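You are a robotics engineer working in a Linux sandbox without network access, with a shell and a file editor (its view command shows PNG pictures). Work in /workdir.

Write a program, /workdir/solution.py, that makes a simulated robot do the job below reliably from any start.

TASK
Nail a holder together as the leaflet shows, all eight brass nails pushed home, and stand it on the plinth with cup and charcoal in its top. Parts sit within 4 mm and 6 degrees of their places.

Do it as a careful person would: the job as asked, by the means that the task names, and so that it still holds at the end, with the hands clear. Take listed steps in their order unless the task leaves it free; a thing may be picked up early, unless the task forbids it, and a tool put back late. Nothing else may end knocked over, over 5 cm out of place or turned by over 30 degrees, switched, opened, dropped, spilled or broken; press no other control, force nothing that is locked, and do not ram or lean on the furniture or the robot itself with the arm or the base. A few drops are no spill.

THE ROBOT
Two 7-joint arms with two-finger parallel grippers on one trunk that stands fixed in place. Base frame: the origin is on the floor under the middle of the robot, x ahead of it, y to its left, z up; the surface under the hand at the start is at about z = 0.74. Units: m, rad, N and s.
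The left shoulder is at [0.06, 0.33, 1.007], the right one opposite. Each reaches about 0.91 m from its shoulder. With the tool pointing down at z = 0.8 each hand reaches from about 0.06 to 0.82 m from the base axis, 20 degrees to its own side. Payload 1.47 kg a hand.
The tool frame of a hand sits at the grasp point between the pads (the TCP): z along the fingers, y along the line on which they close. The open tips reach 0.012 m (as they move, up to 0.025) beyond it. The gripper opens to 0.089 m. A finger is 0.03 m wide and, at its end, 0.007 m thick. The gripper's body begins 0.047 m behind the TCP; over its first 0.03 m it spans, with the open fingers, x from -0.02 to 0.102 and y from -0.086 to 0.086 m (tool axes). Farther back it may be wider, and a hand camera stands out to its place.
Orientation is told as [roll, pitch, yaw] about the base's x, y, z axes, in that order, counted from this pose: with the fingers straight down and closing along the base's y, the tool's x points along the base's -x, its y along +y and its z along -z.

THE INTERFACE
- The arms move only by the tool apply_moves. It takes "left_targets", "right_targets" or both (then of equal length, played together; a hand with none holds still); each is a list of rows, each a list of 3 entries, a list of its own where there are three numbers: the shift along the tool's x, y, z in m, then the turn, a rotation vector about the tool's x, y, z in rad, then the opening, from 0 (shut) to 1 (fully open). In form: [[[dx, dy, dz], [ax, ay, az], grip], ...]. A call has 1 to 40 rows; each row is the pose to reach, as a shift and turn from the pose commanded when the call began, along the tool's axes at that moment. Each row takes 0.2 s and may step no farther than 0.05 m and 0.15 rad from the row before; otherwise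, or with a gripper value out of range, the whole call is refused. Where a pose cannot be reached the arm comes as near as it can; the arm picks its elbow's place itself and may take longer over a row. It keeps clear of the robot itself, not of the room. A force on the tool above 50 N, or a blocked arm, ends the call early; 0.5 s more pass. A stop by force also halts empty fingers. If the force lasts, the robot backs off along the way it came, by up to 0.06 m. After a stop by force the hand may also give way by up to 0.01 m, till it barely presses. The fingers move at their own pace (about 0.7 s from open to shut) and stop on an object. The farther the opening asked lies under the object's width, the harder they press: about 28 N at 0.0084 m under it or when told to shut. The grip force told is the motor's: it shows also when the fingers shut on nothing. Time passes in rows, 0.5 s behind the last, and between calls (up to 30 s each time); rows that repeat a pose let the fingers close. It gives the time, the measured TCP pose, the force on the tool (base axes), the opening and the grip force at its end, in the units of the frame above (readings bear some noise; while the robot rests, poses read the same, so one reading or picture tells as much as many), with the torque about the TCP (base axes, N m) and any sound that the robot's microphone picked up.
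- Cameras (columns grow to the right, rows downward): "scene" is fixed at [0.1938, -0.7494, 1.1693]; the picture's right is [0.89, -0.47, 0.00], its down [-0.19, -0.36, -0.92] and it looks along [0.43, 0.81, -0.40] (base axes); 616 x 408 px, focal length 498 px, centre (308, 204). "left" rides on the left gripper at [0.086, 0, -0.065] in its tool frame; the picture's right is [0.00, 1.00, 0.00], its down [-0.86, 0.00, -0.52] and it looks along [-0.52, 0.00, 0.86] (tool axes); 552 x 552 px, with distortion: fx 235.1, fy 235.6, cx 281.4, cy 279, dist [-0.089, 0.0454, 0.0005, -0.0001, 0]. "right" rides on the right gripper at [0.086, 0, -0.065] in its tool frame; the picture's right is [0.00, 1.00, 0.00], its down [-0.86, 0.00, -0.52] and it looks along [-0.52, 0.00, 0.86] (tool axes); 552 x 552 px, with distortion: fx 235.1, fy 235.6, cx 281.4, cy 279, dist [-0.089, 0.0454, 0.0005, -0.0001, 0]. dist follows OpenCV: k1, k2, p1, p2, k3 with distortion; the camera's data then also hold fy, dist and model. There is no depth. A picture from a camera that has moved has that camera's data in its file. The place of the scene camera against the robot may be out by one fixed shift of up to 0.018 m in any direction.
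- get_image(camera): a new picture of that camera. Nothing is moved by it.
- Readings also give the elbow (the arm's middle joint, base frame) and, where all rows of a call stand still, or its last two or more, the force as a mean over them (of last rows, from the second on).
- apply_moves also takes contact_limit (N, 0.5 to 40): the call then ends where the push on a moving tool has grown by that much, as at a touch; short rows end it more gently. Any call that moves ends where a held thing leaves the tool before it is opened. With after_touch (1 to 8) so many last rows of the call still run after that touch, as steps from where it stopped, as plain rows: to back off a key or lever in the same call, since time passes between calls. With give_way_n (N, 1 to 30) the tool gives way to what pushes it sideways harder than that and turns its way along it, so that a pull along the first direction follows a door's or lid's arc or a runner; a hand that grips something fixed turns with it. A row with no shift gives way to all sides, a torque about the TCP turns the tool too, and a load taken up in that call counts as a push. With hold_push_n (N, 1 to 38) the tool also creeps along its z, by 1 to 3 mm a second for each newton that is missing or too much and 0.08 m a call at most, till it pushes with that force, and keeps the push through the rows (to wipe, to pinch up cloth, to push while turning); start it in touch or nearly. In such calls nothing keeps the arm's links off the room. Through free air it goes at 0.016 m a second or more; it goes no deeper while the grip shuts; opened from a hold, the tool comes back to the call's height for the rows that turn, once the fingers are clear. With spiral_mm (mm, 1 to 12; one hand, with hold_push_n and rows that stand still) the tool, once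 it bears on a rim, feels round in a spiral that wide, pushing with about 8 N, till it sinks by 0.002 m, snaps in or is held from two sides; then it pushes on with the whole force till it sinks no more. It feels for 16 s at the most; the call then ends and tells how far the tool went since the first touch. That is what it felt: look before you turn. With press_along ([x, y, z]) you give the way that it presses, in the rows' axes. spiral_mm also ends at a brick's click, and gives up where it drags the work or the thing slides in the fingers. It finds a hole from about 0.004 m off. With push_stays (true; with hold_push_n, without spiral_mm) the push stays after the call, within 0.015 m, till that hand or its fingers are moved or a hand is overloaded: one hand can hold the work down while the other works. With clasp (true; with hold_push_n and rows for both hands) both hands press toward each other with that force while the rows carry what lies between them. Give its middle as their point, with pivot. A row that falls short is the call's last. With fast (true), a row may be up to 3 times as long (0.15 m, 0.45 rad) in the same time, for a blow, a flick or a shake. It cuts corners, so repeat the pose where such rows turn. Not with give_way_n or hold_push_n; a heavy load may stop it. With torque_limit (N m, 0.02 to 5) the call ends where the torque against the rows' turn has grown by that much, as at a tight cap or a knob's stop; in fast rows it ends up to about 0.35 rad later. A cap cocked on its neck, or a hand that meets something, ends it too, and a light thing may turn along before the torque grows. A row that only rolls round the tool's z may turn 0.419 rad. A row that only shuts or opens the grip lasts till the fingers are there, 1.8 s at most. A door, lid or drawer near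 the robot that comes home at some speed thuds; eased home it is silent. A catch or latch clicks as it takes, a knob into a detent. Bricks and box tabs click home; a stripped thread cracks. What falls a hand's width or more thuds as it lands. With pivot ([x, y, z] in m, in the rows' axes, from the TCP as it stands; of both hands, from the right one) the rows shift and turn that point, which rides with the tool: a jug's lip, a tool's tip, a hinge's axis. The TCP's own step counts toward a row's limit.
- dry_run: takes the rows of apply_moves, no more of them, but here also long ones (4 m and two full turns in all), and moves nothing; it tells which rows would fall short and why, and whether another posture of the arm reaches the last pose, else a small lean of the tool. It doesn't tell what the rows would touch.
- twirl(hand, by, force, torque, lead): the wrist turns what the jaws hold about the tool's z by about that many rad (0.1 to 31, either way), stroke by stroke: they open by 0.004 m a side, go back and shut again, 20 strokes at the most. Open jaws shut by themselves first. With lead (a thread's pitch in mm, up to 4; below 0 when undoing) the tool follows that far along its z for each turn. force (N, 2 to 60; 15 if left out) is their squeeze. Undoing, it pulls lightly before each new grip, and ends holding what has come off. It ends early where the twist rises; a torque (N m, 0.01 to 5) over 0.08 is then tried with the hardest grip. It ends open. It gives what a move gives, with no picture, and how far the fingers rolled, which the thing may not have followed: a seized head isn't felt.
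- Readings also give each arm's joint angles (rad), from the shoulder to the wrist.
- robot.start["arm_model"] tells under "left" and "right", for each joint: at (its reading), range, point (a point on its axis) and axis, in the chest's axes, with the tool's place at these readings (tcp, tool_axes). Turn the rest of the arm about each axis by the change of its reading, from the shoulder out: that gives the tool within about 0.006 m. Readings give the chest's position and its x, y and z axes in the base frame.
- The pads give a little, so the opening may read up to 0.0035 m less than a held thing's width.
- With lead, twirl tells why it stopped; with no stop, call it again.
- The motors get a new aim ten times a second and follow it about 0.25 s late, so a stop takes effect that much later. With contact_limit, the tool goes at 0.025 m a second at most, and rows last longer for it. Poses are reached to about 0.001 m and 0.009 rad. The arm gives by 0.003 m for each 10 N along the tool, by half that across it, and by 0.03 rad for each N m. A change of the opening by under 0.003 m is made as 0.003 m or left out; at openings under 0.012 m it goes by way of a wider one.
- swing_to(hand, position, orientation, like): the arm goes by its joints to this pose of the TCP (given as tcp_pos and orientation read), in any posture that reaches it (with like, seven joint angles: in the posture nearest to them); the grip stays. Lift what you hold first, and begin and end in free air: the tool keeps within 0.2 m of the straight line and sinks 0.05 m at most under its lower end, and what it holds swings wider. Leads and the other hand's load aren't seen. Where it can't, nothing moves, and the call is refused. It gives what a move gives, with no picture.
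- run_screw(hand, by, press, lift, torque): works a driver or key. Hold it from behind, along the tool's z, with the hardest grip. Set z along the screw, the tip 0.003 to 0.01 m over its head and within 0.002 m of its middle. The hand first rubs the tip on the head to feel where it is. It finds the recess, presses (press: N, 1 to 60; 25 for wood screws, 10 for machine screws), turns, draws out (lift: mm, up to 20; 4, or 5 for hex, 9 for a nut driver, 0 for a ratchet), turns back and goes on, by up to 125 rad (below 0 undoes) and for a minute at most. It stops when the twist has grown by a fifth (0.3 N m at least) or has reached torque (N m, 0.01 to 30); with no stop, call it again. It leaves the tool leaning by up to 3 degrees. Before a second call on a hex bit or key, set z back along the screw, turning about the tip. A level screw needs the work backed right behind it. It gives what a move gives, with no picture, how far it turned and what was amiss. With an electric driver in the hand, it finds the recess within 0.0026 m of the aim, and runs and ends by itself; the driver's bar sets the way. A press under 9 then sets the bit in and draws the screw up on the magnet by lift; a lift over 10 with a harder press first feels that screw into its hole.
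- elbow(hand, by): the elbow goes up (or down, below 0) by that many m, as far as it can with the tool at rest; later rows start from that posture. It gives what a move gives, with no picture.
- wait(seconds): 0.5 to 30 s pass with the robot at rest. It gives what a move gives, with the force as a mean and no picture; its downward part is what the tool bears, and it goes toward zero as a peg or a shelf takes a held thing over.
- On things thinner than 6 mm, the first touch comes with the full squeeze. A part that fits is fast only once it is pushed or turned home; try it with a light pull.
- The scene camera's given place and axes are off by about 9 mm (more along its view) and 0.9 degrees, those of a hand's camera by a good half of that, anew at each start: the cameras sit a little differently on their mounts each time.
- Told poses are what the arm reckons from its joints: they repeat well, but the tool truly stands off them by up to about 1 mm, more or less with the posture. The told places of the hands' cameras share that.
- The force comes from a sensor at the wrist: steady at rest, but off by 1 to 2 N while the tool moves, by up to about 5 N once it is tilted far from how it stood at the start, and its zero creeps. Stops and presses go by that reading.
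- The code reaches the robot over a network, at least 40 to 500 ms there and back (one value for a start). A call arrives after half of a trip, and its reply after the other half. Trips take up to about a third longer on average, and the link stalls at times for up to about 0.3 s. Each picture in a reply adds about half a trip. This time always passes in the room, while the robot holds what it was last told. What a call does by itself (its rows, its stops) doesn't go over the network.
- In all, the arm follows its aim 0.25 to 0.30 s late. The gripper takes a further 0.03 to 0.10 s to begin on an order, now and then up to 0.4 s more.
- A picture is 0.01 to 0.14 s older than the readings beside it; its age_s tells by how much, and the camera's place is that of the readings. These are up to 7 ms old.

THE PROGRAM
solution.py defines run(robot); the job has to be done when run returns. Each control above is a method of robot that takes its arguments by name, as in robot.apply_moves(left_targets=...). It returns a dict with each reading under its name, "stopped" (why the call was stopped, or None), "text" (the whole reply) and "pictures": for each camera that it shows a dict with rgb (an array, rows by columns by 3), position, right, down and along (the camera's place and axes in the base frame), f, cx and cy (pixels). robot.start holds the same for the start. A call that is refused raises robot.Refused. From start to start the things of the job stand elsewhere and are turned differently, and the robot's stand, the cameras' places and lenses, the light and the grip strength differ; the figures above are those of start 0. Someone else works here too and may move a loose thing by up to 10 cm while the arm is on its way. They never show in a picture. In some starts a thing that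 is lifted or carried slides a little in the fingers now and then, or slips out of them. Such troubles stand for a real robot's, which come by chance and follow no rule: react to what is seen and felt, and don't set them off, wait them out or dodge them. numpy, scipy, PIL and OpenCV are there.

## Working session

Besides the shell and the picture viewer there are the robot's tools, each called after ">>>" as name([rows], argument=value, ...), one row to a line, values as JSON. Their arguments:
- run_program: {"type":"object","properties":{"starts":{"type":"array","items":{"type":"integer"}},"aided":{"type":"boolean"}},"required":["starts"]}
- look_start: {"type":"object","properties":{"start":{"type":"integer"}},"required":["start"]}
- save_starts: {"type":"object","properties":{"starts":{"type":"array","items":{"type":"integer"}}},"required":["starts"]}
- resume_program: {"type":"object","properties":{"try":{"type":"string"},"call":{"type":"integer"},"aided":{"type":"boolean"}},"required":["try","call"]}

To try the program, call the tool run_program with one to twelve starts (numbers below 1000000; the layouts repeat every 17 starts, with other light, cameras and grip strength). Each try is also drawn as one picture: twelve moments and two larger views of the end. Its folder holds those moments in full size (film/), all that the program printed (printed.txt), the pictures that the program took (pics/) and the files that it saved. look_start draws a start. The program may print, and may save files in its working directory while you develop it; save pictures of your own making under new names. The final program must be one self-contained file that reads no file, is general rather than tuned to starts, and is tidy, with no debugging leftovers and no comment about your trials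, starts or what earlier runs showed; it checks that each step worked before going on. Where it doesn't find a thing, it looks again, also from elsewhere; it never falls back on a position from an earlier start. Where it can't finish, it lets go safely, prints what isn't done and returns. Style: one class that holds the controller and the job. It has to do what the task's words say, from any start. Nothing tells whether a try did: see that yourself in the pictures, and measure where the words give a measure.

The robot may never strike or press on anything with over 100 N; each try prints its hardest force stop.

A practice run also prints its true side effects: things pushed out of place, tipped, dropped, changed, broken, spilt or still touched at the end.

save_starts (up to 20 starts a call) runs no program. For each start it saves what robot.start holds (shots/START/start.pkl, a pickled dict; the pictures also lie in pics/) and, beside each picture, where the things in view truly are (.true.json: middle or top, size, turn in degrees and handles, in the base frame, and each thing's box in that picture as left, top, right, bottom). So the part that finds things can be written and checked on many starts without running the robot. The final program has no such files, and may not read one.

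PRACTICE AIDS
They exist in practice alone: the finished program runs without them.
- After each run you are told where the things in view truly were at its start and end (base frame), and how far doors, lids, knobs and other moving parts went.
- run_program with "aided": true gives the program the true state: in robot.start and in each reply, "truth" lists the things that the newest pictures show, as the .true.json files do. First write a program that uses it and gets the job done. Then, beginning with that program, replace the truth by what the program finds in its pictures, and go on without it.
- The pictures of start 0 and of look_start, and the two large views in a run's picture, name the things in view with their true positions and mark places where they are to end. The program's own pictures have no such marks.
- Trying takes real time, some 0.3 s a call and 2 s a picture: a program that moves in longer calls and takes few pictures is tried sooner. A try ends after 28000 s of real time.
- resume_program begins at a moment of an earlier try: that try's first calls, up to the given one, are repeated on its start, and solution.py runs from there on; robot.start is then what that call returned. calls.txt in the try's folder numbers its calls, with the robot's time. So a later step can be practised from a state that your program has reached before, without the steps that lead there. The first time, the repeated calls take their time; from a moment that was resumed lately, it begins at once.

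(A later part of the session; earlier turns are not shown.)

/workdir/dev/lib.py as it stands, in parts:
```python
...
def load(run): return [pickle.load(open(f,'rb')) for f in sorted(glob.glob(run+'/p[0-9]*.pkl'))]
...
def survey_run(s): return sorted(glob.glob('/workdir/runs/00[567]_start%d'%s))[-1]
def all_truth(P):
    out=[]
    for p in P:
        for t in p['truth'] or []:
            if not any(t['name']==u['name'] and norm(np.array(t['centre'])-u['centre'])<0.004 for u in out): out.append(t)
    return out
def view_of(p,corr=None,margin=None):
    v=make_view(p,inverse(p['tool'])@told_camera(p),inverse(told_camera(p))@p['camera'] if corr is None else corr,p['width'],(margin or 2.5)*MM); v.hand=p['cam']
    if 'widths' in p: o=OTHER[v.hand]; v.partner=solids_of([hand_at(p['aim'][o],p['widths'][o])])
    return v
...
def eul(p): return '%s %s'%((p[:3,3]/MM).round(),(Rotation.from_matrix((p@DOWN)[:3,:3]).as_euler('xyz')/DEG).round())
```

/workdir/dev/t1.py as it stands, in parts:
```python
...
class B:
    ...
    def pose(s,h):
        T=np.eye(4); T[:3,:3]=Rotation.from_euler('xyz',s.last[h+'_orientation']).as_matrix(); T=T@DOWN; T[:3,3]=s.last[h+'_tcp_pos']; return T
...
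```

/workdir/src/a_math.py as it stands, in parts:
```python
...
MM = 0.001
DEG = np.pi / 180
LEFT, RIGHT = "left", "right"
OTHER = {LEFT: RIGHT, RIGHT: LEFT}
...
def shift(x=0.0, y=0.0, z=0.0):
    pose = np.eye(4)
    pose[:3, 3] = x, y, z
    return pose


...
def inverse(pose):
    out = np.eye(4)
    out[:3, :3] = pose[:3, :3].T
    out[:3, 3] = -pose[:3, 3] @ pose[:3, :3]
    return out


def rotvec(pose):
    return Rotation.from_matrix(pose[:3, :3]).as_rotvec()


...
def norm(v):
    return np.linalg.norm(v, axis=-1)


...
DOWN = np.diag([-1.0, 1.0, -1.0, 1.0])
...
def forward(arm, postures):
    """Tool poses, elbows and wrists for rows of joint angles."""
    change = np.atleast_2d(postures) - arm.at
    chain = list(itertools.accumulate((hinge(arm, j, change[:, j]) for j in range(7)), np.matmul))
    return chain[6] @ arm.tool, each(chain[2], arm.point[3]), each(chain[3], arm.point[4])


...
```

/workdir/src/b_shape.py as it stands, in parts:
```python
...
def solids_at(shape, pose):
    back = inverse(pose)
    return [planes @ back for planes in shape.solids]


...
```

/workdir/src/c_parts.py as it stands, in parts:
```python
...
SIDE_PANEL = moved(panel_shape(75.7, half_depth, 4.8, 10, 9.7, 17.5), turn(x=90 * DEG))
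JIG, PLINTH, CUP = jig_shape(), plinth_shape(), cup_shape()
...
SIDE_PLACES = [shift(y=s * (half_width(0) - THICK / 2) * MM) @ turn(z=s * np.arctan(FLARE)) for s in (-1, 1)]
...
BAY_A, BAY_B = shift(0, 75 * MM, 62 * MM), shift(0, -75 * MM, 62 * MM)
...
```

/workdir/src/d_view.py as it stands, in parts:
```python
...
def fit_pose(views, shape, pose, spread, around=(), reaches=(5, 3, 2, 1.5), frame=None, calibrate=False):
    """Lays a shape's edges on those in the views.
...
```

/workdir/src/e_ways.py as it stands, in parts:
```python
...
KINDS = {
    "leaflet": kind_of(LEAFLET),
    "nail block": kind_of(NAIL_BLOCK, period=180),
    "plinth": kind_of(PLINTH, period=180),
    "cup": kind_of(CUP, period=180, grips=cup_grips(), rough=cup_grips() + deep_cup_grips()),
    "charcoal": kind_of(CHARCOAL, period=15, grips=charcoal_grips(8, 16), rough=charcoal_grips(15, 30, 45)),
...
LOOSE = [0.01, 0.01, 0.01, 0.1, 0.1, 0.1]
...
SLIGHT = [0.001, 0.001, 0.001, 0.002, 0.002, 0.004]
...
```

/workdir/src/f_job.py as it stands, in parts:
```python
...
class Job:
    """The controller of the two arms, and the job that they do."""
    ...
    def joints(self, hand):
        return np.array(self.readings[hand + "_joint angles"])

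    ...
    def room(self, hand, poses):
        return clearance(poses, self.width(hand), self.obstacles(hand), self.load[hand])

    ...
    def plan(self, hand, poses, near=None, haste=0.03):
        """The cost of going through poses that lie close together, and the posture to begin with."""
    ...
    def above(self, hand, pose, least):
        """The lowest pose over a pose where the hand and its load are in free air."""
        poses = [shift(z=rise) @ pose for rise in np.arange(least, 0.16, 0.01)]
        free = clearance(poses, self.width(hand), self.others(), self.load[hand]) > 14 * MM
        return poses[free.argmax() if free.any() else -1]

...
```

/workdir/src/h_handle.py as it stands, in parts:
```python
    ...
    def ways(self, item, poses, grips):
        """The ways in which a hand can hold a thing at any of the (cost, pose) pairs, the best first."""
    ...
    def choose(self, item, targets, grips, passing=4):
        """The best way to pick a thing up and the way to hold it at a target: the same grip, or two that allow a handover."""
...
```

```bash
cd /workdir && ls runs/013_start9 runs/013_start7 | grep state; cat >> dev/lib.py <<'EOF'
def restored(path):
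    import io
    d = {k: v for k, v in globals().items() if isinstance(v, SimpleNamespace) and k.isupper()}
    for k, v in KINDS.items():
        d['kind ' + k] = v
        for i, g in enumerate(v.grips): d['grip %s %d' % (k, i)] = g
    class U(pickle.Unpickler):
        def persistent_load(s, k): return d[k]
    self = Job.__new__(Job); vars(self).update(U(open(path,'rb')).load()); return self
EOF
python3 dev/ov.py 'runs/013_start3' 2 600 "14:side panel 1" "15:side panel 1,jig" "16:side panel 1" "17:side panel 1,jig"; cat dev/ov.py
```

```text
state0025.pkl
state0044.pkl
state0062.pkl
state0080.pkl
state0114.pkl
state0025.pkl
state0043.pkl
exec(open('/workdir/dev/lib.py').read())
# ov.py run cols size idx[:name,name][@u,v,h] ...   overlays what the program believed
def shape_of(n):
    k=KINDS.get(n.rstrip(' 0123456789')); return k.shape if k else {'jig':JIG}.get(n)
run=sorted(glob.glob('/workdir/runs/'+sys.argv[1]))[-1]; ims=[]; lab=[]
for a in sys.argv[4:]:
    win=None
    if '@' in a: a,w=a.split('@'); win=w
    i,_,names=a.partition(':'); p=pickle.load(open('%s/p%03d.pkl'%(run,int(i)),'rb')); v=view_of(p)
    T=dict(p['things']); T.update({l[0]:p['aim'][h]@l[1] for h,l in p['load'].items() if l})
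    items=[(shape_of(n),q) for n,q in T.items() if names and any(n.startswith(x) for x in names.split(',')) and shape_of(n)]
    if win and win[0] in 'lr':
        c=carry(p['aim'][LEFT if win[0]=='l' else RIGHT],[0,0,0.028]); win=[*project(v,c),float(win[1:])*MM/norm(c-v.camera[:3,3])*v.focal[0]]
    elif win: win=list(map(float,win.split(',')))
    ims.append(overlay(v,items,int(sys.argv[3]),window=win,gamma=float(os.environ.get('G',0.8)))); lab.append(i+' '+p['cam'][0]+' '+p['name'])
sheet(ims,int(sys.argv[2]),labels=lab)Traceback (most recent call last):
  File "/workdir/dev/ov.py", line 5, in <module>
    run=sorted(glob.glob('/workdir/runs/'+sys.argv[1]))[-1]; ims=[]; lab=[]
        ~~~~~~~~~~~~~~~~~~~~~~~~~~~~~~~~~~~~~~~~~~~~~~~^^^^
IndexError: list index out of range
```

View /workdir/tmp/m.png

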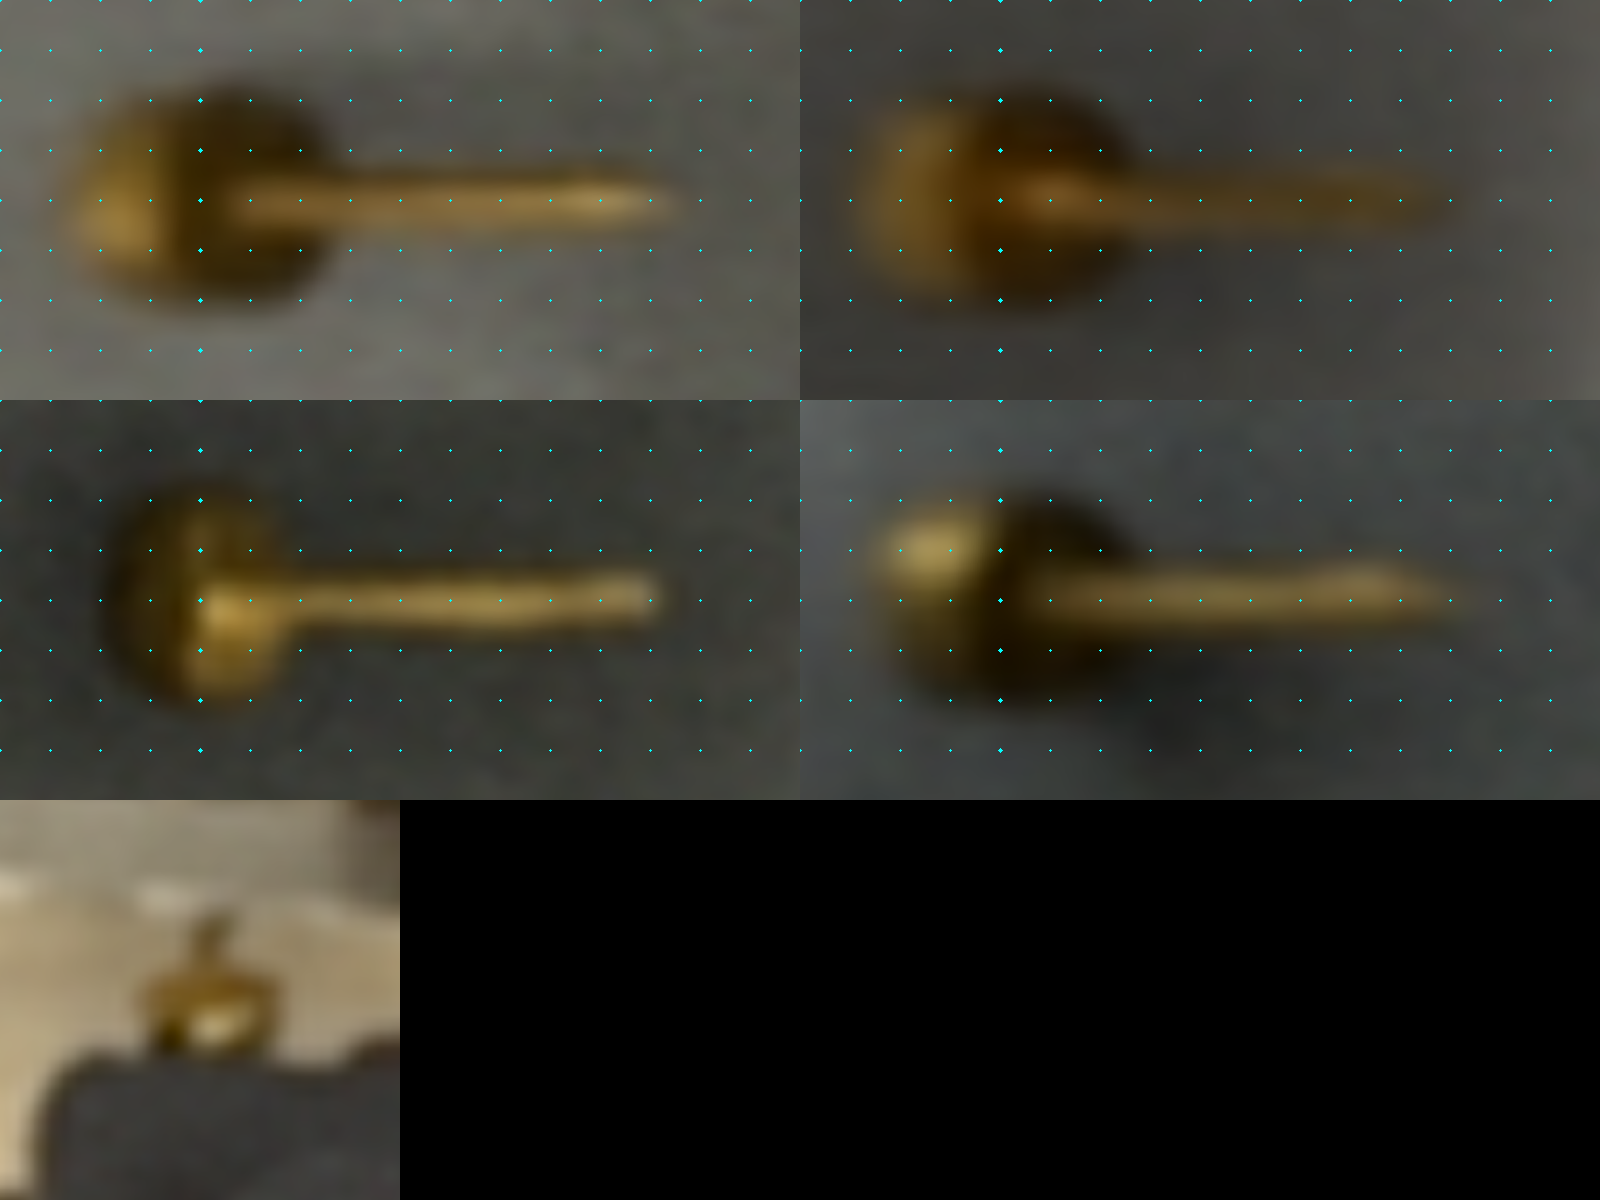

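```bash
cd /workdir && python3 dev/ov.py '013_start3' 2 600 "14:side panel 1" "15:side panel 1,jig" "16:side panel 1" "17:side panel 1,jig"
```

```text
(no output)
```

View /workdir/tmp/m.png

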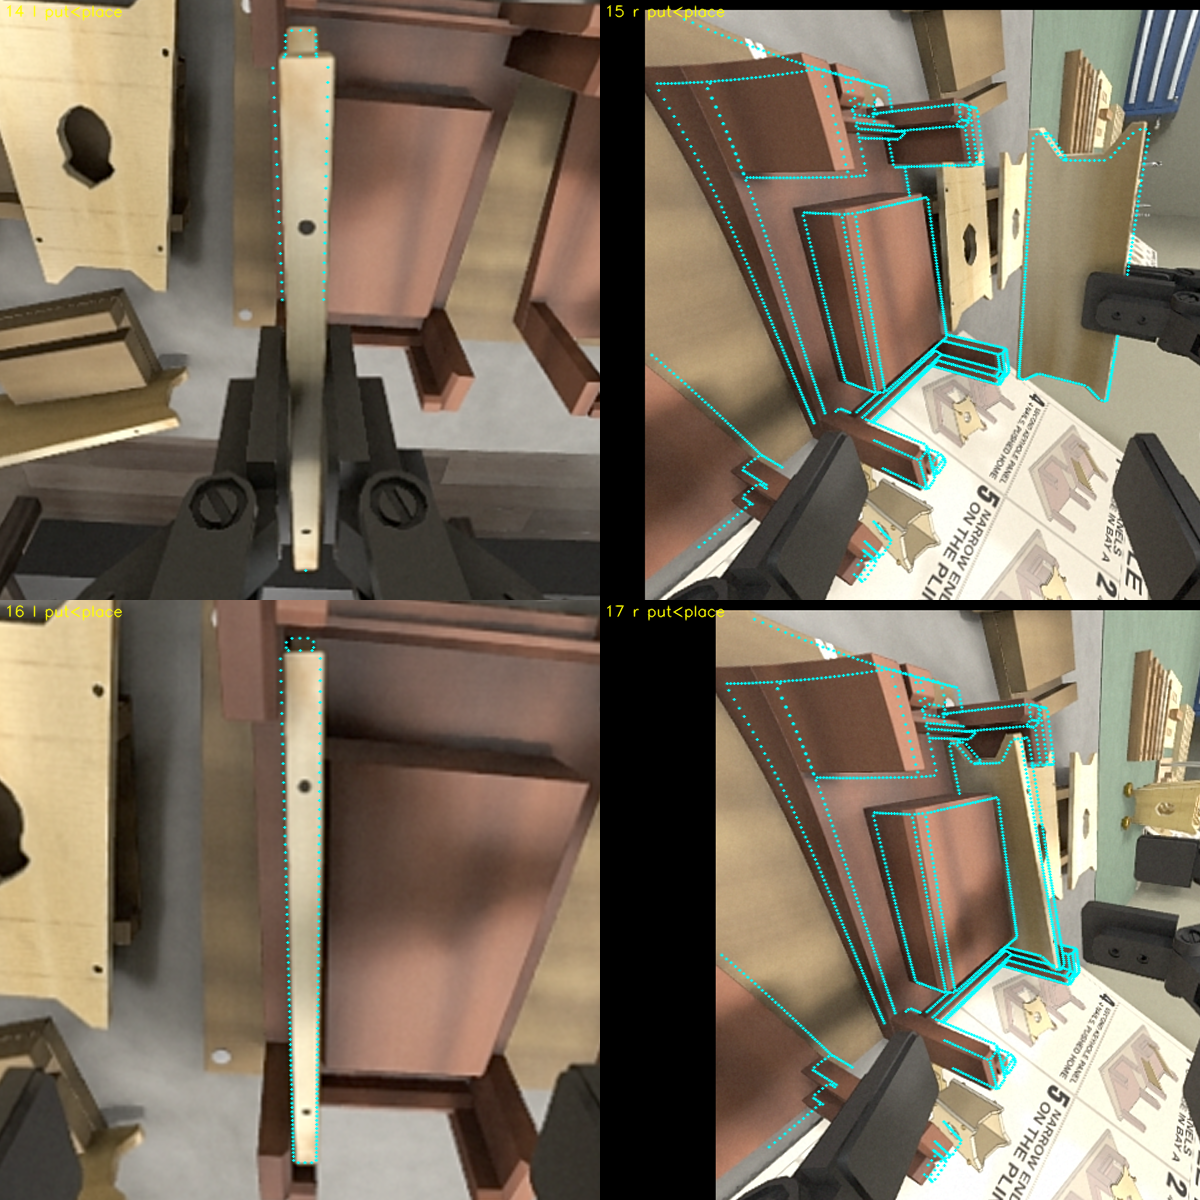

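```bash
cd /workdir && grep -h calibrated runs/013_start*/log.txt; grep -h " base " runs/013_start*/log.txt; cat dev/t_cal.py; python3 - <<'EOF'
exec(open('/workdir/dev/lib.py').read())
C=pickle.load(open('/workdir/tmp/cal.pkl','rb'))
for s in (0,1,10,3,7,9):
    print(s,[(h,(C[s][h][1][:3,3]/MM).round(1),(rotvec(C[s][h][1])/DEG).round(1)) for h in (RIGHT,LEFT)])
EOF
```

```text
#25 41s calibrated right 0.749 <[582.3 120 740] [0 0 0.1]> <[-0.3 -1.8 -2.7] [-0.1 0.4 0.3]>
#25 41s calibrated left 0.7883 <[582.4 118.8 740] [0 0 -0.3]> <[3.6 -2 -0.9] [-0.2 0.4 -0.1]>
#25 44s calibrated right 0.7757 <[583.2 169.9 740] [0 0 -0]> <[-1.8 -1.9 -3] [0.1 -0.4 -0.2]>
#25 44s calibrated left 0.7876 <[583.3 170.2 740] [0 0 0]> <[-4.2 0.7 14.9] [-0.1 -0.4 -0.2]>
#25 36s calibrated right 0.7372 <[583.4 20.5 740] [0 0 0]> <[-2.3 -2 3.4] [0.2 -0.2 -0.3]>
#25 36s calibrated left 0.7444 <[583.3 20.6 740] [0 0 0]> <[-2 2 -2.3] [0.1 -0.2 0.2]>
#25 35s calibrated right 0.7528 <[633.2 69.1 740] [0 0 0]> <[0.3 -0.4 9.1] [0 0.4 -0.3]>
#25 35s calibrated left 0.7793 <[633.9 71 740] [0 0 -0]> <[-0.9 4.3 0.1] [0.1 -0.5 0.5]>
#25 40s calibrated right 0.7908 <[484 20.1 740] [0 -0 -0]> <[-0.9 -1.6 4.3] [0.1 0.4 0]>
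#25 40s calibrated left 0.7839 <[483.2 20.1 740] [0 0 -0]> <[8.1 2.8 -5.8] [-0.2 0.1 -0]>
#25 40s calibrated right 0.7366 <[533.7 70.3 740] [0 0 -0]> <[-1.6 -0.2 5.6] [-0.2 0.3 0.5]>
#25 40s calibrated left 0.7813 <[533.5 70.4 740] [0 0 0.1]> <[0.3 8.6 -0.4] [0.1 -0.2 -0]>
#36 93s base 0.7566 <[-0.3 0.2 0.6] [-0 0.1 0.1]> 0.7765 <[0.2 0.3 -0.6] [0 0 0.3]>
#55 130s base 0.7724 <[-0.1 -0 0.5] [-0 0 -0]> 0.704 <[0.9 0.4 -0.1] [0 0 0.2]>
#74 162s base 0.7203 <[-0.2 0 0.4] [-0 0 -0]> 0.7032 <[1.1 0.2 0.1] [0 0 0.2]>
#36 98s base 0.7898 <[-0.2 -0.2 0] [-0 0 0.1]> 0.7736 <[-0.9 -0.2 -0.3] [0 0.1 0]>
#54 134s base 0.778 <[-0.1 -0.3 0.1] [-0 0 0]> 0.7054 <[-0.7 -0.3 -0.4] [0 0.1 0.1]>
#70 167s base 0.794 <[-0.1 -0.1 -0] [-0 0 0]> 0.7078 <[-0.7 -0.3 -0.4] [0 0.1 0.1]>
#36 85s base 0.7463 <[-0 0.1 0.2] [0 0 0.1]> 0.7437 <[-0.2 -0.4 -0] [0.1 0 0]>
#54 114s base 0.7235 <[0.3 0.4 0.1] [0 -0 0]> 0.7484 <[-0.3 -0.3 -0] [0.1 0 0]>
#36 86s base 0.8062 <[0 -0 -0.2] [0 -0 0.1]> 0.3081 <[-1.7 -0.9 0.4] [0 0 -0.1]>
#37 92s base 0.8084 <[0.4 0.1 -0.4] [0.1 0 0.1]> 0.7468 <[-0.1 0.4 -0] [-0 0 -0]>
#55 125s base 0.7955 <[0.5 0.2 -0.4] [0 0 0]> 0.7588 <[0 0.3 -0.1] [-0 0 -0]>
#74 159s base 0.7536 <[0 -0.1 0] [0 0 0]> 0.7887 <[0.8 0.5 -0.3] [0 -0 -0]>
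#36 91s base 0.7827 <[-0.1 -0.2 -0.2] [0 0 0.1]> 0.7204 <[-0.4 -0.2 0.1] [0.1 0 -0.1]>
exec(open('dev/lib.py').read())
out={}
for s in range(17):
    P=load(survey_run(s)); t0=time.time()
    J=P[0]['things']['jig']
    V=[view_of(p,np.eye(4),8) for p in P]
    res={}
    for hand,idx in ((LEFT,[3,4,5,6]),(RIGHT,[2,9,10,11])):
        J,a,c=calibrated([V[i] for i in idx],J)
        res[hand]=(J,c)
        print(s,hand[0],round(a,2),(J[:3,3]/MM).round(1),(rotvec(J)/DEG).round(2)[2],'corr',(c[:3,3]/MM).round(1),(rotvec(c)/DEG).round(2),round(time.time()-t0,1))
    out[s]=res
pickle.dump(out,open('tmp/cal.pkl','wb'))
0 [('right', array([-0.2, -1.7, -2.5]), array([-0.1,  0.3,  0.3])), ('left', array([ 3.5, -2. , -0.8]), array([-0.2,  0.4, -0.2]))]
1 [('right', array([-1.9, -1.9, -3.2]), array([ 0. , -0.4, -0.2])), ('left', array([-4. ,  1. , 14.8]), array([ 0. , -0.5, -0.2]))]
10 [('right', array([-2.2, -1.8,  3.6]), array([ 0.2, -0.2, -0.3])), ('left', array([-2.2,  2.2, -2.1]), array([ 0.2, -0.1,  0. ]))]
3 [('right', array([-0.3,  0.2,  8.7]), array([ 0.3,  0.6, -0.5])), ('left', array([-0.8,  4.3,  0. ]), array([ 0.1, -0.5,  0.5]))]
7 [('right', array([-1. , -1.5,  4.3]), array([0.1, 0.4, 0. ])), ('left', array([ 7.9,  3.1, -5.6]), array([-0.1,  0.2, -0.1]))]
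9 [('right', array([-1.6, -0.2,  5.6]), array([-0.2,  0.2,  0.4])), ('left', array([ 0.3,  8.7, -0.3]), array([ 0.1, -0.2,  0.1]))]
```

```bash
cd /workdir && grep -h "pic" runs/013_start1/log.txt | sed -n 14,24p | tr '\n' ';'; python3 - <<'EOF'
exec(open('/workdir/dev/lib.py').read())
for run,ids in (('013_start3',(15,)),('013_start1',(15,20)),('013_start0',(15,20,25))):
  P=load('/workdir/runs/'+run)
  for i in ids:
    p=P[i]; v=view_of(p); J=p['things']['jig']
    for sp,re in ((SLIGHT,(5,3,2,1.5)),([0.003]*3+[0.003,0.003,0.006],(10,7,5,3,2,1.5)),([0.005]*3+[0.01]*3,(12,8,5,3,2,1.5))):
        q,a,_=fit_pose([v],JIG,J,sp,(),re); d=inverse(J)@q; print(run,i,round(a,3),(d[:3,3]/MM).round(1),(rotvec(d)/DEG).round(2))
for run,ids in (('013_start1',(21,22)),('013_start10',(21,22)),('013_start0',(21,22))):
    P=load('/workdir/runs/'+run); V=[view_of(P[i]) for i in ids]; T=P[ids[0]]['things']; pose=T['side panel 2']
    around=solids_at(JIG,T['jig'])+solids_at(SIDE_PANEL,T['side panel 1'])
    for x in (0,-8,8):
        q,a,_=fit_pose(V,SIDE_PANEL,pose@shift(x*MM),LOOSE,around,(8,5,3,2,1.5)); d=inverse(pose)@q; print(run,x,round(a,3),(d[:3,3]/MM).round(1),(rotvec(d)/DEG).round(2))
EOF
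python3 dev/ov.py '013_start1' 2 600 "21:side panel 2" "22:side panel 2"
```

```text
#27 76s   . pic 13 l take<fetch;#35 98s   . pic 14 l put<place;#36 98s   . pic 15 r put<place;#42 111s   . pic 16 l put<place;#43 111s   . pic 17 r put<place;#45 117s   . pic 18 l take<fetch;#53 134s   . pic 19 l put<place;#54 134s   . pic 20 r put<place;#60 147s   . pic 21 l put<place;#61 147s   . pic 22 r put<place;#63 153s   . pic 23 l take<fetch;013_start3 15 0.308 [-1.7 -0.9  0.4] [ 0.02  0.01 -0.12]
013_start3 15 0.805 [-2.4 -3.2 -1.8] [ 0.    0.07 -0.13]
013_start3 15 0.806 [-2.4 -3.2 -1.7] [-0.01  0.11 -0.12]
013_start1 15 0.774 [-0.9 -0.2 -0.3] [0.03 0.08 0.05]
013_start1 15 0.781 [-0.9 -0.2 -0.3] [0.05 0.14 0.06]
013_start1 15 0.786 [-0.9 -0.1 -0.4] [0.08 0.22 0.09]
013_start1 20 0.672 [-0.7 -0.3 -0.4] [0.01 0.06 0.06]
013_start1 20 0.676 [-0.8 -0.3 -0.4] [0.02 0.11 0.09]
013_start1 20 0.681 [-0.9 -0.2 -0.4] [0.04 0.21 0.11]
013_start0 15 0.777 [ 0.2  0.3 -0.6] [0.03 0.02 0.25]
013_start0 15 0.786 [ 0.3  0.3 -0.6] [0.08 0.03 0.33]
013_start0 15 0.792 [ 0.3  0.4 -0.7] [0.18 0.05 0.39]
013_start0 20 0.674 [ 0.9  0.4 -0.1] [0.02 0.03 0.24]
013_start0 20 0.683 [ 0.9  0.5 -0.2] [0.04 0.05 0.34]
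013_start0 20 0.688 [ 0.9  0.5 -0.2] [0.1  0.1  0.42]
013_start0 25 0.58 [1.1 0.2 0.2] [0.   0.01 0.21]
013_start0 25 0.587 [1.1 0.2 0.2] [0.   0.03 0.29]
013_start0 25 0.594 [1.  0.3 0.1] [0.03 0.13 0.39]
013_start1 0 0.773 [ 0.5 -1.9  1.5] [-4.23 -0.06 -0.31]
013_start1 -8 0.812 [-6.4  0.3 -0.8] [ 0.43  0.08 -0.03]
013_start1 8 0.778 [ 7.7 -2.7  1.7] [-5.8  -0.16 -0.36]
013_start10 0 0.837 [-0.3  0.5 -0.5] [0.29 0.26 0.27]
013_start10 -8 0.829 [-6.1  1.  -0.8] [1.28 0.23 0.35]
013_start10 8 0.845 [ 6.9  0.  -0.1] [-0.8   0.27  0.23]
013_start0 0 0.845 [-0.1  0.7 -0.4] [1.14 0.07 0.08]
013_start0 -8 0.794 [-7.3  1.4 -0.8] [2.64 0.02 0.14]
013_start0 8 0.737 [ 9.6 -2.6  2.2] [-5.57 -0.14 -0.36]
```

View /workdir/tmp/m.png

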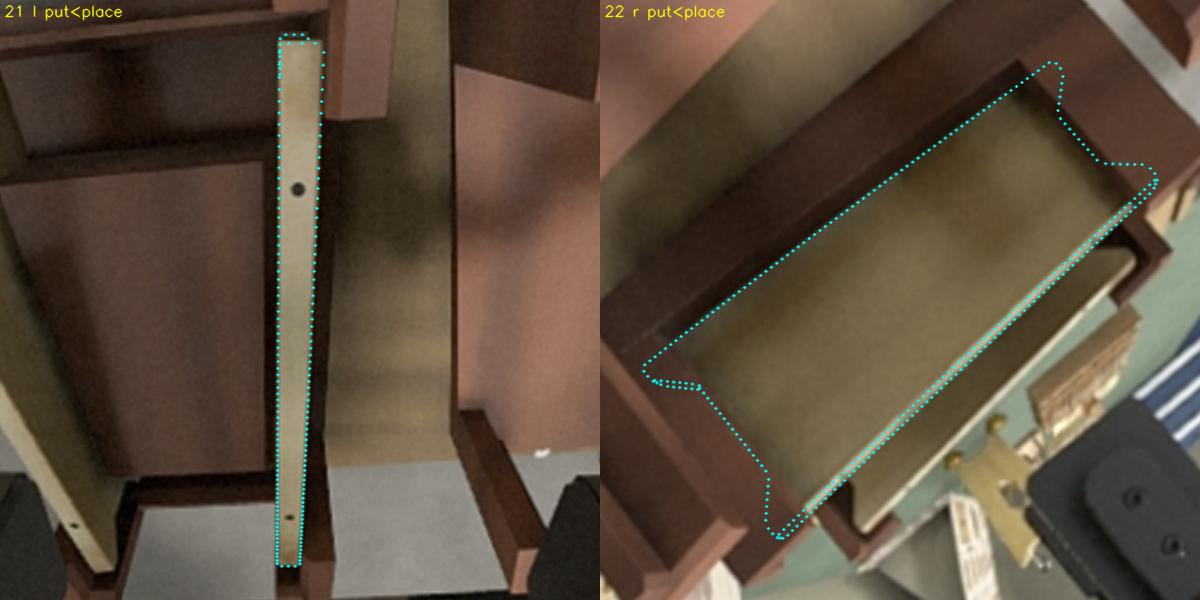

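```bash
cd /workdir && cat > dev/t_route.py <<'EOF'
exec(open('/workdir/dev/lib.py').read())
self=restored('/workdir/runs/013_start9/state0043.pkl')
item=self.things['side panel 2']; jig=self.things['jig']
print('item',eul(item.pose@DOWN))
for w in self.ways(item,[(0,item.pose)],item.kind.grips)[:8]: print(w.hand,round(w.cost,2),eul(w.pose@w.grip.tool))
pick,put=self.choose(item,[(0,jig.pose@BAY_A@SIDE_PLACES[0])],item.kind.grips)
hand=pick.hand; tool=pick.pose@pick.grip.tool; hover=self.above(hand,tool,0.04)
for h in OTHER: print(h,eul(self.aim[h]),self.joints(h))
c,q=self.plan(hand,[hover,tool]); print(eul(hover),q.round(2))
a=self.joints(hand); parts=np.linspace(0,1,12); poses,_,wr=forward(self.arm[hand],a+parts[:,None]*(q-a))
for p,r in zip(poses,self.room(hand,poses)): print(eul(p),round(r/MM))
EOF
python3 dev/t_route.py; sed -n 68,76p runs/013_start9/log.txt | cut -c1-200
```

```text
item [367. 338. 780.] [ 0. -4. 76.]
right 0.54 [366. 332. 815.] [  -0.   14. -104.]
right 0.81 [366. 332. 815.] [  0. -14.  76.]
right 1.07 [365. 328. 816.] [  -0.   24. -104.]
right 1.18 [365. 328. 816.] [  0. -24.  76.]
left 1.19 [367. 336. 814.] [ 0. -4. 76.]
left 1.19 [367. 336. 814.] [  -0.    4. -104.]
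right 1.22 [362. 317. 812.] [  -0.    4. -104.]
right 1.34 [361. 312. 813.] [  -0.   14. -104.]
left [533. 183. 886.] [  -0.   -0. -175.] [ 0.279  0.175  0.023  2.07  -0.003  0.894  0.389]
right [552.  66. 895.] [65.  0. -5.] [ 0.536  0.456 -0.105  1.95   1.665  0.937  2.409]
[366. 332. 855.] [  -0.   14. -104.] [ 1.12  0.86  0.01  1.17  0.05  0.89 -0.23]
[551.  66. 895.] [65.  0. -5.] 6
[530.  99. 888.] [ 59. -16.  12.] -8
[508. 128. 880.] [ 50. -30.  33.] 1
[487. 153. 872.] [ 35. -40.  59.] -19
[468. 177. 865.] [ 15. -43.  90.] -25
[450. 199. 858.] [ -3. -40. 121.] -28
[434. 220. 853.] [-16. -31. 148.] -43
[419. 241. 849.] [-21. -19. 171.] -43
[406. 262. 847.] [ -22.   -8. -169.] -48
[393. 284. 848.] [ -18.    3. -148.] -46
[379. 307. 850.] [ -10.   10. -127.] -32
[366. 332. 855.] [  -0.   14. -104.] -17
#43 103s   . pic 17 r put<place
#43 103s refit side panel 1 0.8674 <[533.6 183 802.2] [1.2 -0.1 4.8]> by [0.5429 -0.0592 0.324] [1.2214 0.0177 -0.1689]
#43 103s sits side panel 1 0.0005 0.0218
#43 103s === STATE 43 after stand the first side panel in bay A
#43 103s === STEP stand the second side panel in bay A
#43 103s fetch side panel 2 right 0.5401 right 0.5462 <[529.1 107.9 837.7] [-0 10 175.4]>
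#43 103s TROUBLE the right arm finds no free way
#43 103s fetch side panel 2 right 0.5401 right 0.5462 <[529.1 107.9 837.7] [-0 10 175.4]>
#43 103s TROUBLE the right arm finds no free way
```

```bash
cd /workdir && grep -h -E "left the tool|isn't where" runs/*/log.txt | cut -c1-200; sed -n 170,230p runs/013_start7/log.txt | cut -c1-220; grep -c "^#25.* nail " runs/013_start*/log.txt; grep " nail " runs/013_start7/log.txt | head -12
```

```text
#199 438s   . swing r <[454.9 50.4 862.1] [8.2 17.9 -25.5]> e [11.9 162.1 -35.5] F [4.1 -3.3 1.4] w 0 20.2 q [0.7 0.4 -0 1.9 0.4 0.9 -2.3] stopped (right hand): the held thing left the tool; the comma
#112 263s   . move l <[429.4 61.9 888.4] [-0.2 -3.8 -0.1]> e [0.7 0.3 -0.5] F [0.2 0 0.3] w 0 22.9
#113 264s   . move l <[428.7 62.2 888.2] [-0.2 -3.7 -0.1]> e [0 0.6 -0.7] F [0.2 0 0.5] w 29.9 0
#114 264s   . pic 33 l push_home<persist
#114 264s TRUE [([0.433, 0.061, 0.828], 3, [0.817, 0.839])] [0.4322 0.0614 0.8345]
#114 264s === STATE 114 nailed
#114 264s fetch nail 7 right 0.0259 left 1.0641 <[431.9 128.7 862.8] [0.2 3.7 179.8]>
#115 273s   . swing r <[380.2 -213.2 1011.9] [-17.8 -26.7 153.7]> e [-0.2 -0.1 0.2] F [0 -0.1 0.2] w 88.8 0 q [0.1 -0.3 -0 2.3 0.5 1.5 0.4]
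#116 275s   . swing r <[561.8 -278.4 805.3] [0.1 0.2 107.2]> e [-0.1 0.5 -0.2] F [0.2 -0.1 0.3] w 88.8 0 q [0.2 0.3 -0.1 2.1 0.1 0.7 1.3]
#117 275s   . pic 34 r take<fetch
#117 275s refit nail 7 0.9363 <[555.2 -257.3 744.5] [-1.3 90 -74.3]> by [0.0236 0.0905 0.0011] [-0.0039 -0.0011 -0.1752]
#118 277s   . move r <[561.6 -278.3 805.5] [0 0.2 107.2]> e [-0.2 0.5 0] F [0.2 -0.1 0.2] w 7.6 0.1
#119 280s   . move r <[561.9 -278.9 765.6] [0 0.2 107.2]> e [0.1 -0.1 0.1] F [0.4 -0.4 1.7] w 7.1 0.1
#120 282s   . move r <[561.7 -279 765.5] [0 0.2 107.2]> e [-0.1 -0.2 0] F [0.4 -0.1 0.4] w 2.1 24.2
#121 284s   . move r <[561.5 -278.5 805.7] [0 0.2 107.2]> e [-0.3 0.3 0.2] F [0.4 -0.3 0.2] w 2.1 23.8
#122 287s   . move l <[428.3 61.7 888.3] [-0.2 -3.7 -0.1]> e [-0.4 0.1 -0.6] F [0.3 -0.2 0.2] w 16.1 0
#123 290s   . swing r <[423.7 -112.2 958.1] [-20.6 -43.3 104.3]> e [-0.1 -0.2 0.3] F [-0.3 -0.1 0] w 2.1 24.4 q [0.3 -0.3 0 2.6 1.2 0.8 0.9]
#124 293s   . swing l <[360.6 -24.5 1001.4] [44.7 14.9 179.8]> e [0 -0.1 -0.3] F [-0.7 -1 0.2] w 16.1 0 q [0.8 -0.4 -0 2.6 1.1 0.4 -0.2]
#125 293s   . pic 35 l hand_over<fetch
#126 296s   . move l <[414.7 -45.7 994.1] [44.6 14.9 179.7]> e [0.4 -0 0.1] F [-0.8 -1 0.4] w 16.1 0.1
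#127 296s   . pic 36 l hand_over<fetch
#127 296s refit nail 7 0.8118 <[422.3 -82.4 958.3] [159.5 43 75.7]> by [-1.1966 -0.8077 -0.5577] [0 0 0]
#128 297s   . move l <[413.4 -46.8 993] [44.6 14.9 179.7]> e [0.3 -0.2 0.1] F [-0.6 -0.9 0.5] w 16.1 0.2
#129 300s   . move l <[418.8 -67.3 973.7] [44.6 14.9 179.7]> e [0.4 -0.2 0.6] F [-0.8 -0.9 0.5] w 16.1 0.1
#130 301s   . move l <[418.9 -67 973.5] [45.1 14.6 179.8]> e [0.5 0.1 0.4] F [-1.2 -1 0.4] w 8.7 28.2
#131 303s   . move r <[423.8 -112.4 957.9] [-20.6 -43.2 104.3]> e [-0 -0.4 0.1] F [-0.2 -0.3 0.2] w 8 0.2
#132 304s   . move r <[414.4 -148 992.2] [-20.6 -43.2 104.3]> e [-0.3 -0.7 0.2] F [-0.7 -0.4 0.1] w 8 0
#133 306s   . move r <[414.6 -147.8 992.1] [-20.6 -43.2 104.3]> e [-0.1 -0.5 0.1] F [-0.5 -0.6 0] w 88.8 0
#133 306s REFUSED it found no way there; nothing moved
#133 306s TROUBLE the right arm finds no free way
#133 306s fetch nail 7 left 0 left 1.0641 <[431.9 128.7 862.8] [0.2 3.7 179.8]>
#133 306s REFUSED it found no way there; nothing moved
#133 306s TROUBLE the right arm finds no free way
#133 306s fetch nail 7 left 0 left 1.0641 <[431.9 128.7 862.8] [0.2 3.7 179.8]>
#133 306s REFUSED it found no way there; nothing moved
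#133 306s TROUBLE the right arm finds no free way
#133 306s fetch nail 7 left 0 left 1.0641 <[431.9 128.7 862.8] [0.2 3.7 179.8]>
#133 306s REFUSED it found no way there; nothing moved
#133 306s TROUBLE the right arm finds no free way
#133 306s fetch nail 7 left 0 left 1.0641 <[431.9 128.7 862.8] [0.2 3.7 179.8]>
#133 306s REFUSED it found no way there; nothing moved
#133 306s TROUBLE the right arm finds no free way
#133 306s TROUBLE the right arm finds no free way
runs/013_start0/log.txt:10
runs/013_start1/log.txt:9
runs/013_start10/log.txt:9
runs/013_start3/log.txt:10
runs/013_start7/log.txt:9
runs/013_start9/log.txt:9
#25 40s located nail block 0.6909 <[362.5 -270 739.7] [0 -0 0.1]>
#25 40s nail 0.2744 0.9291 <[289.9 -209.1 744.5] [-148.8 90 0]>
#25 40s nail 0.2735 0.931 <[457.7 -255.3 744.5] [-76.3 90 0]>
#25 40s nail 0.2494 0.912 <[440.9 -411.7 744.5] [-147.9 90 0]>
#25 40s nail 0.2314 0.9077 <[343.8 44.3 744.5] [70.5 90 0]>
#25 40s nail 0.2268 0.917 <[452 -344.9 744.5] [158.6 90 0]>
#25 40s nail 0.2237 0.9087 <[338.1 -34.6 744.5] [-119.7 90 0]>
#25 40s nail 0.2196 0.9189 <[555.2 -257.4 744.5] [72.8 90 0]>
#25 40s nail 0.2058 0.9159 <[499.5 -276.9 744.5] [-51.6 90 0]>
#80 168s === STEP nail the first keyhole panel
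#80 168s fetch nail 4 right 1.2802 left 0.9739 <[431.6 61.3 863.1] [-0.2 -3.7 -0.2]>
#80 168s fetch nail 4 right 1.2802 left 0.9739 <[431.6 61.3 863.1] [-0.2 -3.7 -0.2]>
```

```bash
cd /workdir && python3 - <<'EOF'
exec(open('/workdir/dev/lib.py').read())
import collections
for s in range(17):
    T=all_truth(load(survey_run(s))); c=collections.Counter(t['name'] for t in T)
    print(s,len(pickle.load(open('/workdir/tmp/N%d.pkl'%s,'rb'))),{k:v for k,v in c.items() if 'nail' in k or 'tack' in k})
print(c)
EOF
grep -n -A22 "^#199" runs/013_start0/log.txt | cut -c1-200 | head -30;  ls runs/013_start0 | grep -v pkl; cat runs/013_start0/printed.txt
```

```text
0 8 {'brass dome nail': 8, 'nail block': 1}
1 8 {'brass dome nail': 8, 'nail block': 1}
2 8 {'brass dome nail': 8, 'nail block': 1}
3 8 {'brass dome nail': 8, 'nail block': 1}
4 8 {'brass dome nail': 8, 'nail block': 1}
5 8 {'brass dome nail': 8, 'nail block': 1}
6 8 {'brass dome nail': 8, 'nail block': 1}
7 8 {'brass dome nail': 8, 'nail block': 1}
8 8 {'brass dome nail': 8, 'nail block': 1}
9 8 {'brass dome nail': 8, 'nail block': 1}
10 8 {'brass dome nail': 8, 'nail block': 1}
11 8 {'brass dome nail': 8, 'nail block': 1}
12 8 {'brass dome nail': 8, 'nail block': 1}
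13 8 {'brass dome nail': 8, 'nail block': 1}
14 8 {'brass dome nail': 8, 'nail block': 1}
15 8 {'brass dome nail': 8, 'nail block': 1}
16 8 {'brass dome nail': 8, 'nail block': 1}
Counter({'brass dome nail': 8, 'drilled side panel': 2, 'drilled keyhole panel': 2, 'small plinth': 1, 'tin cup': 1, 'charcoal tablet': 1, 'nail block': 1, 'slotted block': 1, 'panel rest': 1})
277:#199 438s   . swing r <[454.9 50.4 862.1] [8.2 17.9 -25.5]> e [11.9 162.1 -35.5] F [4.1 -3.3 1.4] w 0 20.2 q [0.7 0.4 -0 1.9 0.4 0.9 -2.3] stopped (right hand): the held thing left the tool; the c
278:#199 438s TROUBLE the nail 1 slipped out of the right hand
279:#199 438s fetch nail 3 right 0.5986 left 0.9619 <[631.5 235.3 869.2] [0.1 3.6 179.4]>
280-#200 444s   . move r <[449.4 55.8 860.4] [8.1 18.6 -24.3]> e [-5.5 5.4 -1.7] F [0.6 0.1 -0.2] w 88.7 0
281-#201 447s   . swing r <[479 -165.1 883.4] [-7.2 3.2 -125.5]> e [-0.1 -0.2 -0.6] F [-0.1 0.3 -0.4] w 88.7 0.1 q [0.5 0.1 -0.1 2.2 0.2 0.9 -0.8]
282-#202 450s   . swing r <[407.5 -332.6 805.5] [0 0.1 138.8]> e [0.3 -0.2 0] F [0.4 0.6 -0.2] w 88.7 0.1 q [0.1 -0.1 -0.1 2.7 -0 0.6 0.7]
283-#203 450s   . pic 47 r take<fetch
284-#203 450s refit nail 3 0.9238 <[423.6 -345.1 744.3] [178.7 90 -41.5]> by [-0.4935 2.1582 -0.1713] [-0.0033 -0.0037 1.0043]
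285-#204 452s   . move r <[407 -330.7 805.7] [0.1 0.1 139.9]> e [0.6 -0.1 0.2] F [0.4 0.1 -0.1] w 7.9 0
286-#205 456s   . move r <[407 -330.4 765.4] [0.1 0.1 139.9]> e [0.6 0.2 0.1] F [0.7 0.2 0] w 7.9 0.1
287-#206 457s   . move r <[406.9 -330.4 765.3] [0.1 0.1 139.9]> e [0.5 0.2 -0] F [0.5 0.2 -0.2] w 2 24.2
288-#207 459s   . move r <[406.6 -330.6 805.2] [0.1 0.1 139.9]> e [0.2 -0 -0.1] F [0.3 0.2 -0.4] w 2 24.1
289-#207 459s REFUSED it found no way there; nothing moved
290-#208 464s   . swing r <[423.4 -225.2 887.2] [-18.2 12.7 -154.2]> e [0.6 -0.4 0.3] F [0.2 0.3 0] w 2 23.8 q [0.2 -0.2 -0.1 2.6 0.5 0.8 -0.7]
291-#209 467s   . swing r <[442.8 -110.9 898.5] [20.6 42.9 -75.5]> e [-0.1 0.8 0.4] F [0.1 0 0] w 2 24 q [0.4 -0.1 -0.1 2.6 1.3 0.7 -2.4]
292-#210 470s   . swing l <[476.1 -23.6 967.6] [-45.1 -14.8 0.1]> e [0 -0.5 0.6] F [0 0.2 -0.3] w 16 0.1 q [0.8 -0 -0.2 2.3 1.2 0.5 2.7]
293-#211 470s   . pic 48 l hand_over<fetch
294-#212 472s   . move l <[433.2 -44.4 934.2] [-45.1 -14.9 0]> e [-0.1 0.1 0.5] F [-0.1 0.4 -0.2] w 16 0
295-#213 472s   . pic 49 l hand_over<fetch
296-#213 472s refit nail 3 0.9174 <[442 -80.3 901.7] [159.2 43.3 75.6]> by [-0.4682 0.1099 2.4387] [0 -0 0]
297-#214 474s   . move l <[433.4 -44.2 936.3] [-45.1 -14.9 0]> e [0.7 0.3 0.2] F [0.1 0.6 -0.4] w 16 0.1
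298-#215 477s   . move l <[437.7 -65.6 916.7] [-45.1 -14.8 0]> e [-0.3 -0.5 0.3] F [0 0.3 -0.3] w 16 0.1
299-#216 478s   . move l <[437.9 -65.4 916.8] [-45.1 -14.9 0]> e [-0.1 -0.3 0.4] F [0.1 0.5 -0.3] w 8.8 28.3
300-#217 480s   . move r <[442.7 -111.1 898.5] [20.6 42.9 -75.5]> e [-0.2 0.6 0.4] F [0.8 0.3 -0.1] w 7.9 0.1
301-#218 482s   . move r <[433.9 -147.1 931.9] [20.6 42.9 -75.6]> e [0.1 -0.1 -0.3] F [0.6 0.2 0.2] w 7.9 0
calls.txt
film
film.png
log.txt
pics
printed.txt
solution.py
FAILED turn it over into bay B the left arm finds no free way
real 526 cpu 99
```

```bash
cd /workdir && sed -n 262,277p runs/013_start0/log.txt | cut -c1-400; python3 - <<'EOF'
exec(open('/workdir/dev/lib.py').read())
P=load('/workdir/runs/013_start0'); seen=[]
for i,p in enumerate(P):
    for t in p['truth'] or []:
        if 'dome' in t['name'] and not any(norm(np.array(t['centre'])-u)<0.003 for u in seen): seen.append(t['centre']); print(i,t)
EOF
```

```text
#188 411s   . move l <[628.3 152.4 894.4] [0.1 3.8 179.2]> e [-0 0.5 -0.9] F [0.1 0.3 -0.7] w 30.1 0
#189 411s   . pic 45 l push_home<persist
#189 411s TRUE [([0.633, 0.154, 0.834], 4, [0.823, 0.846])] [0.6317 0.1517 0.8409]
#189 411s === STATE 189 nailed
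#189 411s fetch nail 1 right 0.0162 left 0.9619 <[631.5 235.3 869.2] [0.1 3.6 179.4]>
#190 420s   . swing r <[563.7 6.9 958] [-64.9 0.1 175.1]> e [0.6 -0.4 -0.1] F [0.1 0.1 0.2] w 88.7 0.1 q [0.2 0.3 0.1 2 1.4 1 -0.6]
#191 423s   . swing r <[415.9 137.5 865.5] [0 -0.2 12.2]> e [0 0.2 -0.1] F [0.6 0.3 0.1] w 88.7 0.1 q [0.8 0.5 0.1 1.7 -0.1 1 -2.4]
#192 424s   . swing r <[440.3 169 804.7] [-0.1 0 12]> e [0.1 -0.2 -0.8] F [0.6 0.3 -0.1] w 88.7 0.1 q [0.8 0.7 0.1 1.5 -0.1 0.9 -2.4]
#193 424s   . pic 46 r take<fetch
#193 424s refit nail 1 0.9351 <[419.4 164.8 744.4] [-179.5 90 -166.9]> by [1.2873 0.2615 -0.1482] [-0.0014 0.006 0.7212]
#194 426s   . move r <[441.1 170.1 805.4] [-0 -0.1 12.6]> e [-0.3 0.3 -0.1] F [0.2 0 -0.2] w 7.2 0.1
#195 430s   . move r <[441.5 170 765] [-0 -0.1 12.6]> e [0.1 0.2 -0.3] F [0 0.1 0.1] w 7.2 0.2
#196 431s   . move r <[441.5 170 765] [-0 -0.1 12.6]> e [0.1 0.2 -0.3] F [0.4 -0.2 0] w 2 23.4
#197 433s   . move r <[441.8 169.3 805.5] [-0 -0.1 12.6]> e [0.4 -0.5 0.2] F [0.1 0.1 -0.5] w 2 24.2
#198 435s   . move l <[628.2 152.1 894.4] [0.1 3.8 179.2]> e [-0.1 0.2 -0.9] F [0.1 0.2 -0.8] w 16 0.1
#199 438s   . swing r <[454.9 50.4 862.1] [8.2 17.9 -25.5]> e [11.9 162.1 -35.5] F [4.1 -3.3 1.4] w 0 20.2 q [0.7 0.4 -0 1.9 0.4 0.9 -2.3] stopped (right hand): the held thing left the tool; the commanded pose is now the measured one
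0 {'name': 'brass dome nail', 'centre': [0.419, -0.341, 0.744], 'size': [0.009, 0.009, 0.022], 'yaw': 139.0, 'tilt': 90, 'foot_top_z': [0.74, 0.749]}
0 {'name': 'brass dome nail', 'centre': [0.769, -0.264, 0.744], 'size': [0.009, 0.009, 0.022], 'yaw': -87.0, 'tilt': 90, 'foot_top_z': [0.74, 0.749]}
0 {'name': 'brass dome nail', 'centre': [0.659, -0.259, 0.744], 'size': [0.009, 0.009, 0.022], 'yaw': 104.0, 'tilt': 90, 'foot_top_z': [0.74, 0.749]}
0 {'name': 'brass dome nail', 'centre': [0.396, 0.097, 0.744], 'size': [0.009, 0.009, 0.022], 'yaw': -157.0, 'tilt': 90, 'foot_top_z': [0.74, 0.749]}
0 {'name': 'brass dome nail', 'centre': [0.663, -0.347, 0.744], 'size': [0.009, 0.009, 0.022], 'yaw': -26.0, 'tilt': 90, 'foot_top_z': [0.74, 0.749]}
0 {'name': 'brass dome nail', 'centre': [0.427, 0.167, 0.744], 'size': [0.009, 0.009, 0.022], 'yaw': 12.0, 'tilt': 90, 'foot_top_z': [0.74, 0.749]}
0 {'name': 'brass dome nail', 'centre': [0.605, -0.25, 0.744], 'size': [0.009, 0.009, 0.022], 'yaw': -136.0, 'tilt': 90, 'foot_top_z': [0.74, 0.749]}
2 {'name': 'brass dome nail', 'centre': [0.684, -0.178, 0.744], 'size': [0.009, 0.009, 0.022], 'yaw': -83.0, 'tilt': 90, 'foot_top_z': [0.74, 0.749]}
29 {'name': 'brass dome nail', 'centre': [0.444, -0.088, 0.892], 'size': [0.009, 0.009, 0.022], 'yaw': -103.0, 'tilt': 47, 'foot_top_z': [0.881, 0.904]}
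31 {'name': 'brass dome nail', 'centre': [0.531, 0.161, 0.855], 'size': [0.009, 0.009, 0.022], 'yaw': 91.0, 'tilt': 4, 'foot_top_z': [0.843, 0.866]}
33 {'name': 'brass dome nail', 'centre': [0.533, 0.161, 0.828], 'size': [0.009, 0.009, 0.022], 'yaw': 92.0, 'tilt': 3, 'foot_top_z': [0.817, 0.839]}
35 {'name': 'brass dome nail', 'centre': [0.444, 0.013, 0.893], 'size': [0.009, 0.009, 0.022], 'yaw': -106.0, 'tilt': 47, 'foot_top_z': [0.882, 0.905]}
37 {'name': 'brass dome nail', 'centre': [0.534, 0.229, 0.857], 'size': [0.009, 0.009, 0.022], 'yaw': 88.0, 'tilt': 4, 'foot_top_z': [0.846, 0.868]}
39 {'name': 'brass dome nail', 'centre': [0.533, 0.228, 0.828], 'size': [0.009, 0.009, 0.022], 'yaw': 87.0, 'tilt': 3, 'foot_top_z': [0.817, 0.839]}
41 {'name': 'brass dome nail', 'centre': [0.444, -0.085, 0.894], 'size': [0.009, 0.009, 0.022], 'yaw': -105.0, 'tilt': 47, 'foot_top_z': [0.883, 0.906]}
43 {'name': 'brass dome nail', 'centre': [0.631, 0.152, 0.86], 'size': [0.009, 0.009, 0.022], 'yaw': 89.0, 'tilt': 4, 'foot_top_z': [0.849, 0.871]}
45 {'name': 'brass dome nail', 'centre': [0.633, 0.154, 0.834], 'size': [0.009, 0.009, 0.022], 'yaw': 89.0, 'tilt': 4, 'foot_top_z': [0.823, 0.846]}
50 {'name': 'brass dome nail', 'centre': [0.632, 0.236, 0.86], 'size': [0.009, 0.009, 0.022], 'yaw': 109.0, 'tilt': 3, 'foot_top_z': [0.849, 0.871]}
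50 {'name': 'brass dome nail', 'centre': [0.423, 0.087, 0.744], 'size': [0.009, 0.009, 0.022], 'yaw': 169.0, 'tilt': 90, 'foot_top_z': [0.738, 0.751]}
52 {'name': 'brass dome nail', 'centre': [0.633, 0.237, 0.835], 'size': [0.009, 0.009, 0.022], 'yaw': 108.0, 'tilt': 3, 'foot_top_z': [0.823, 0.846]}
```

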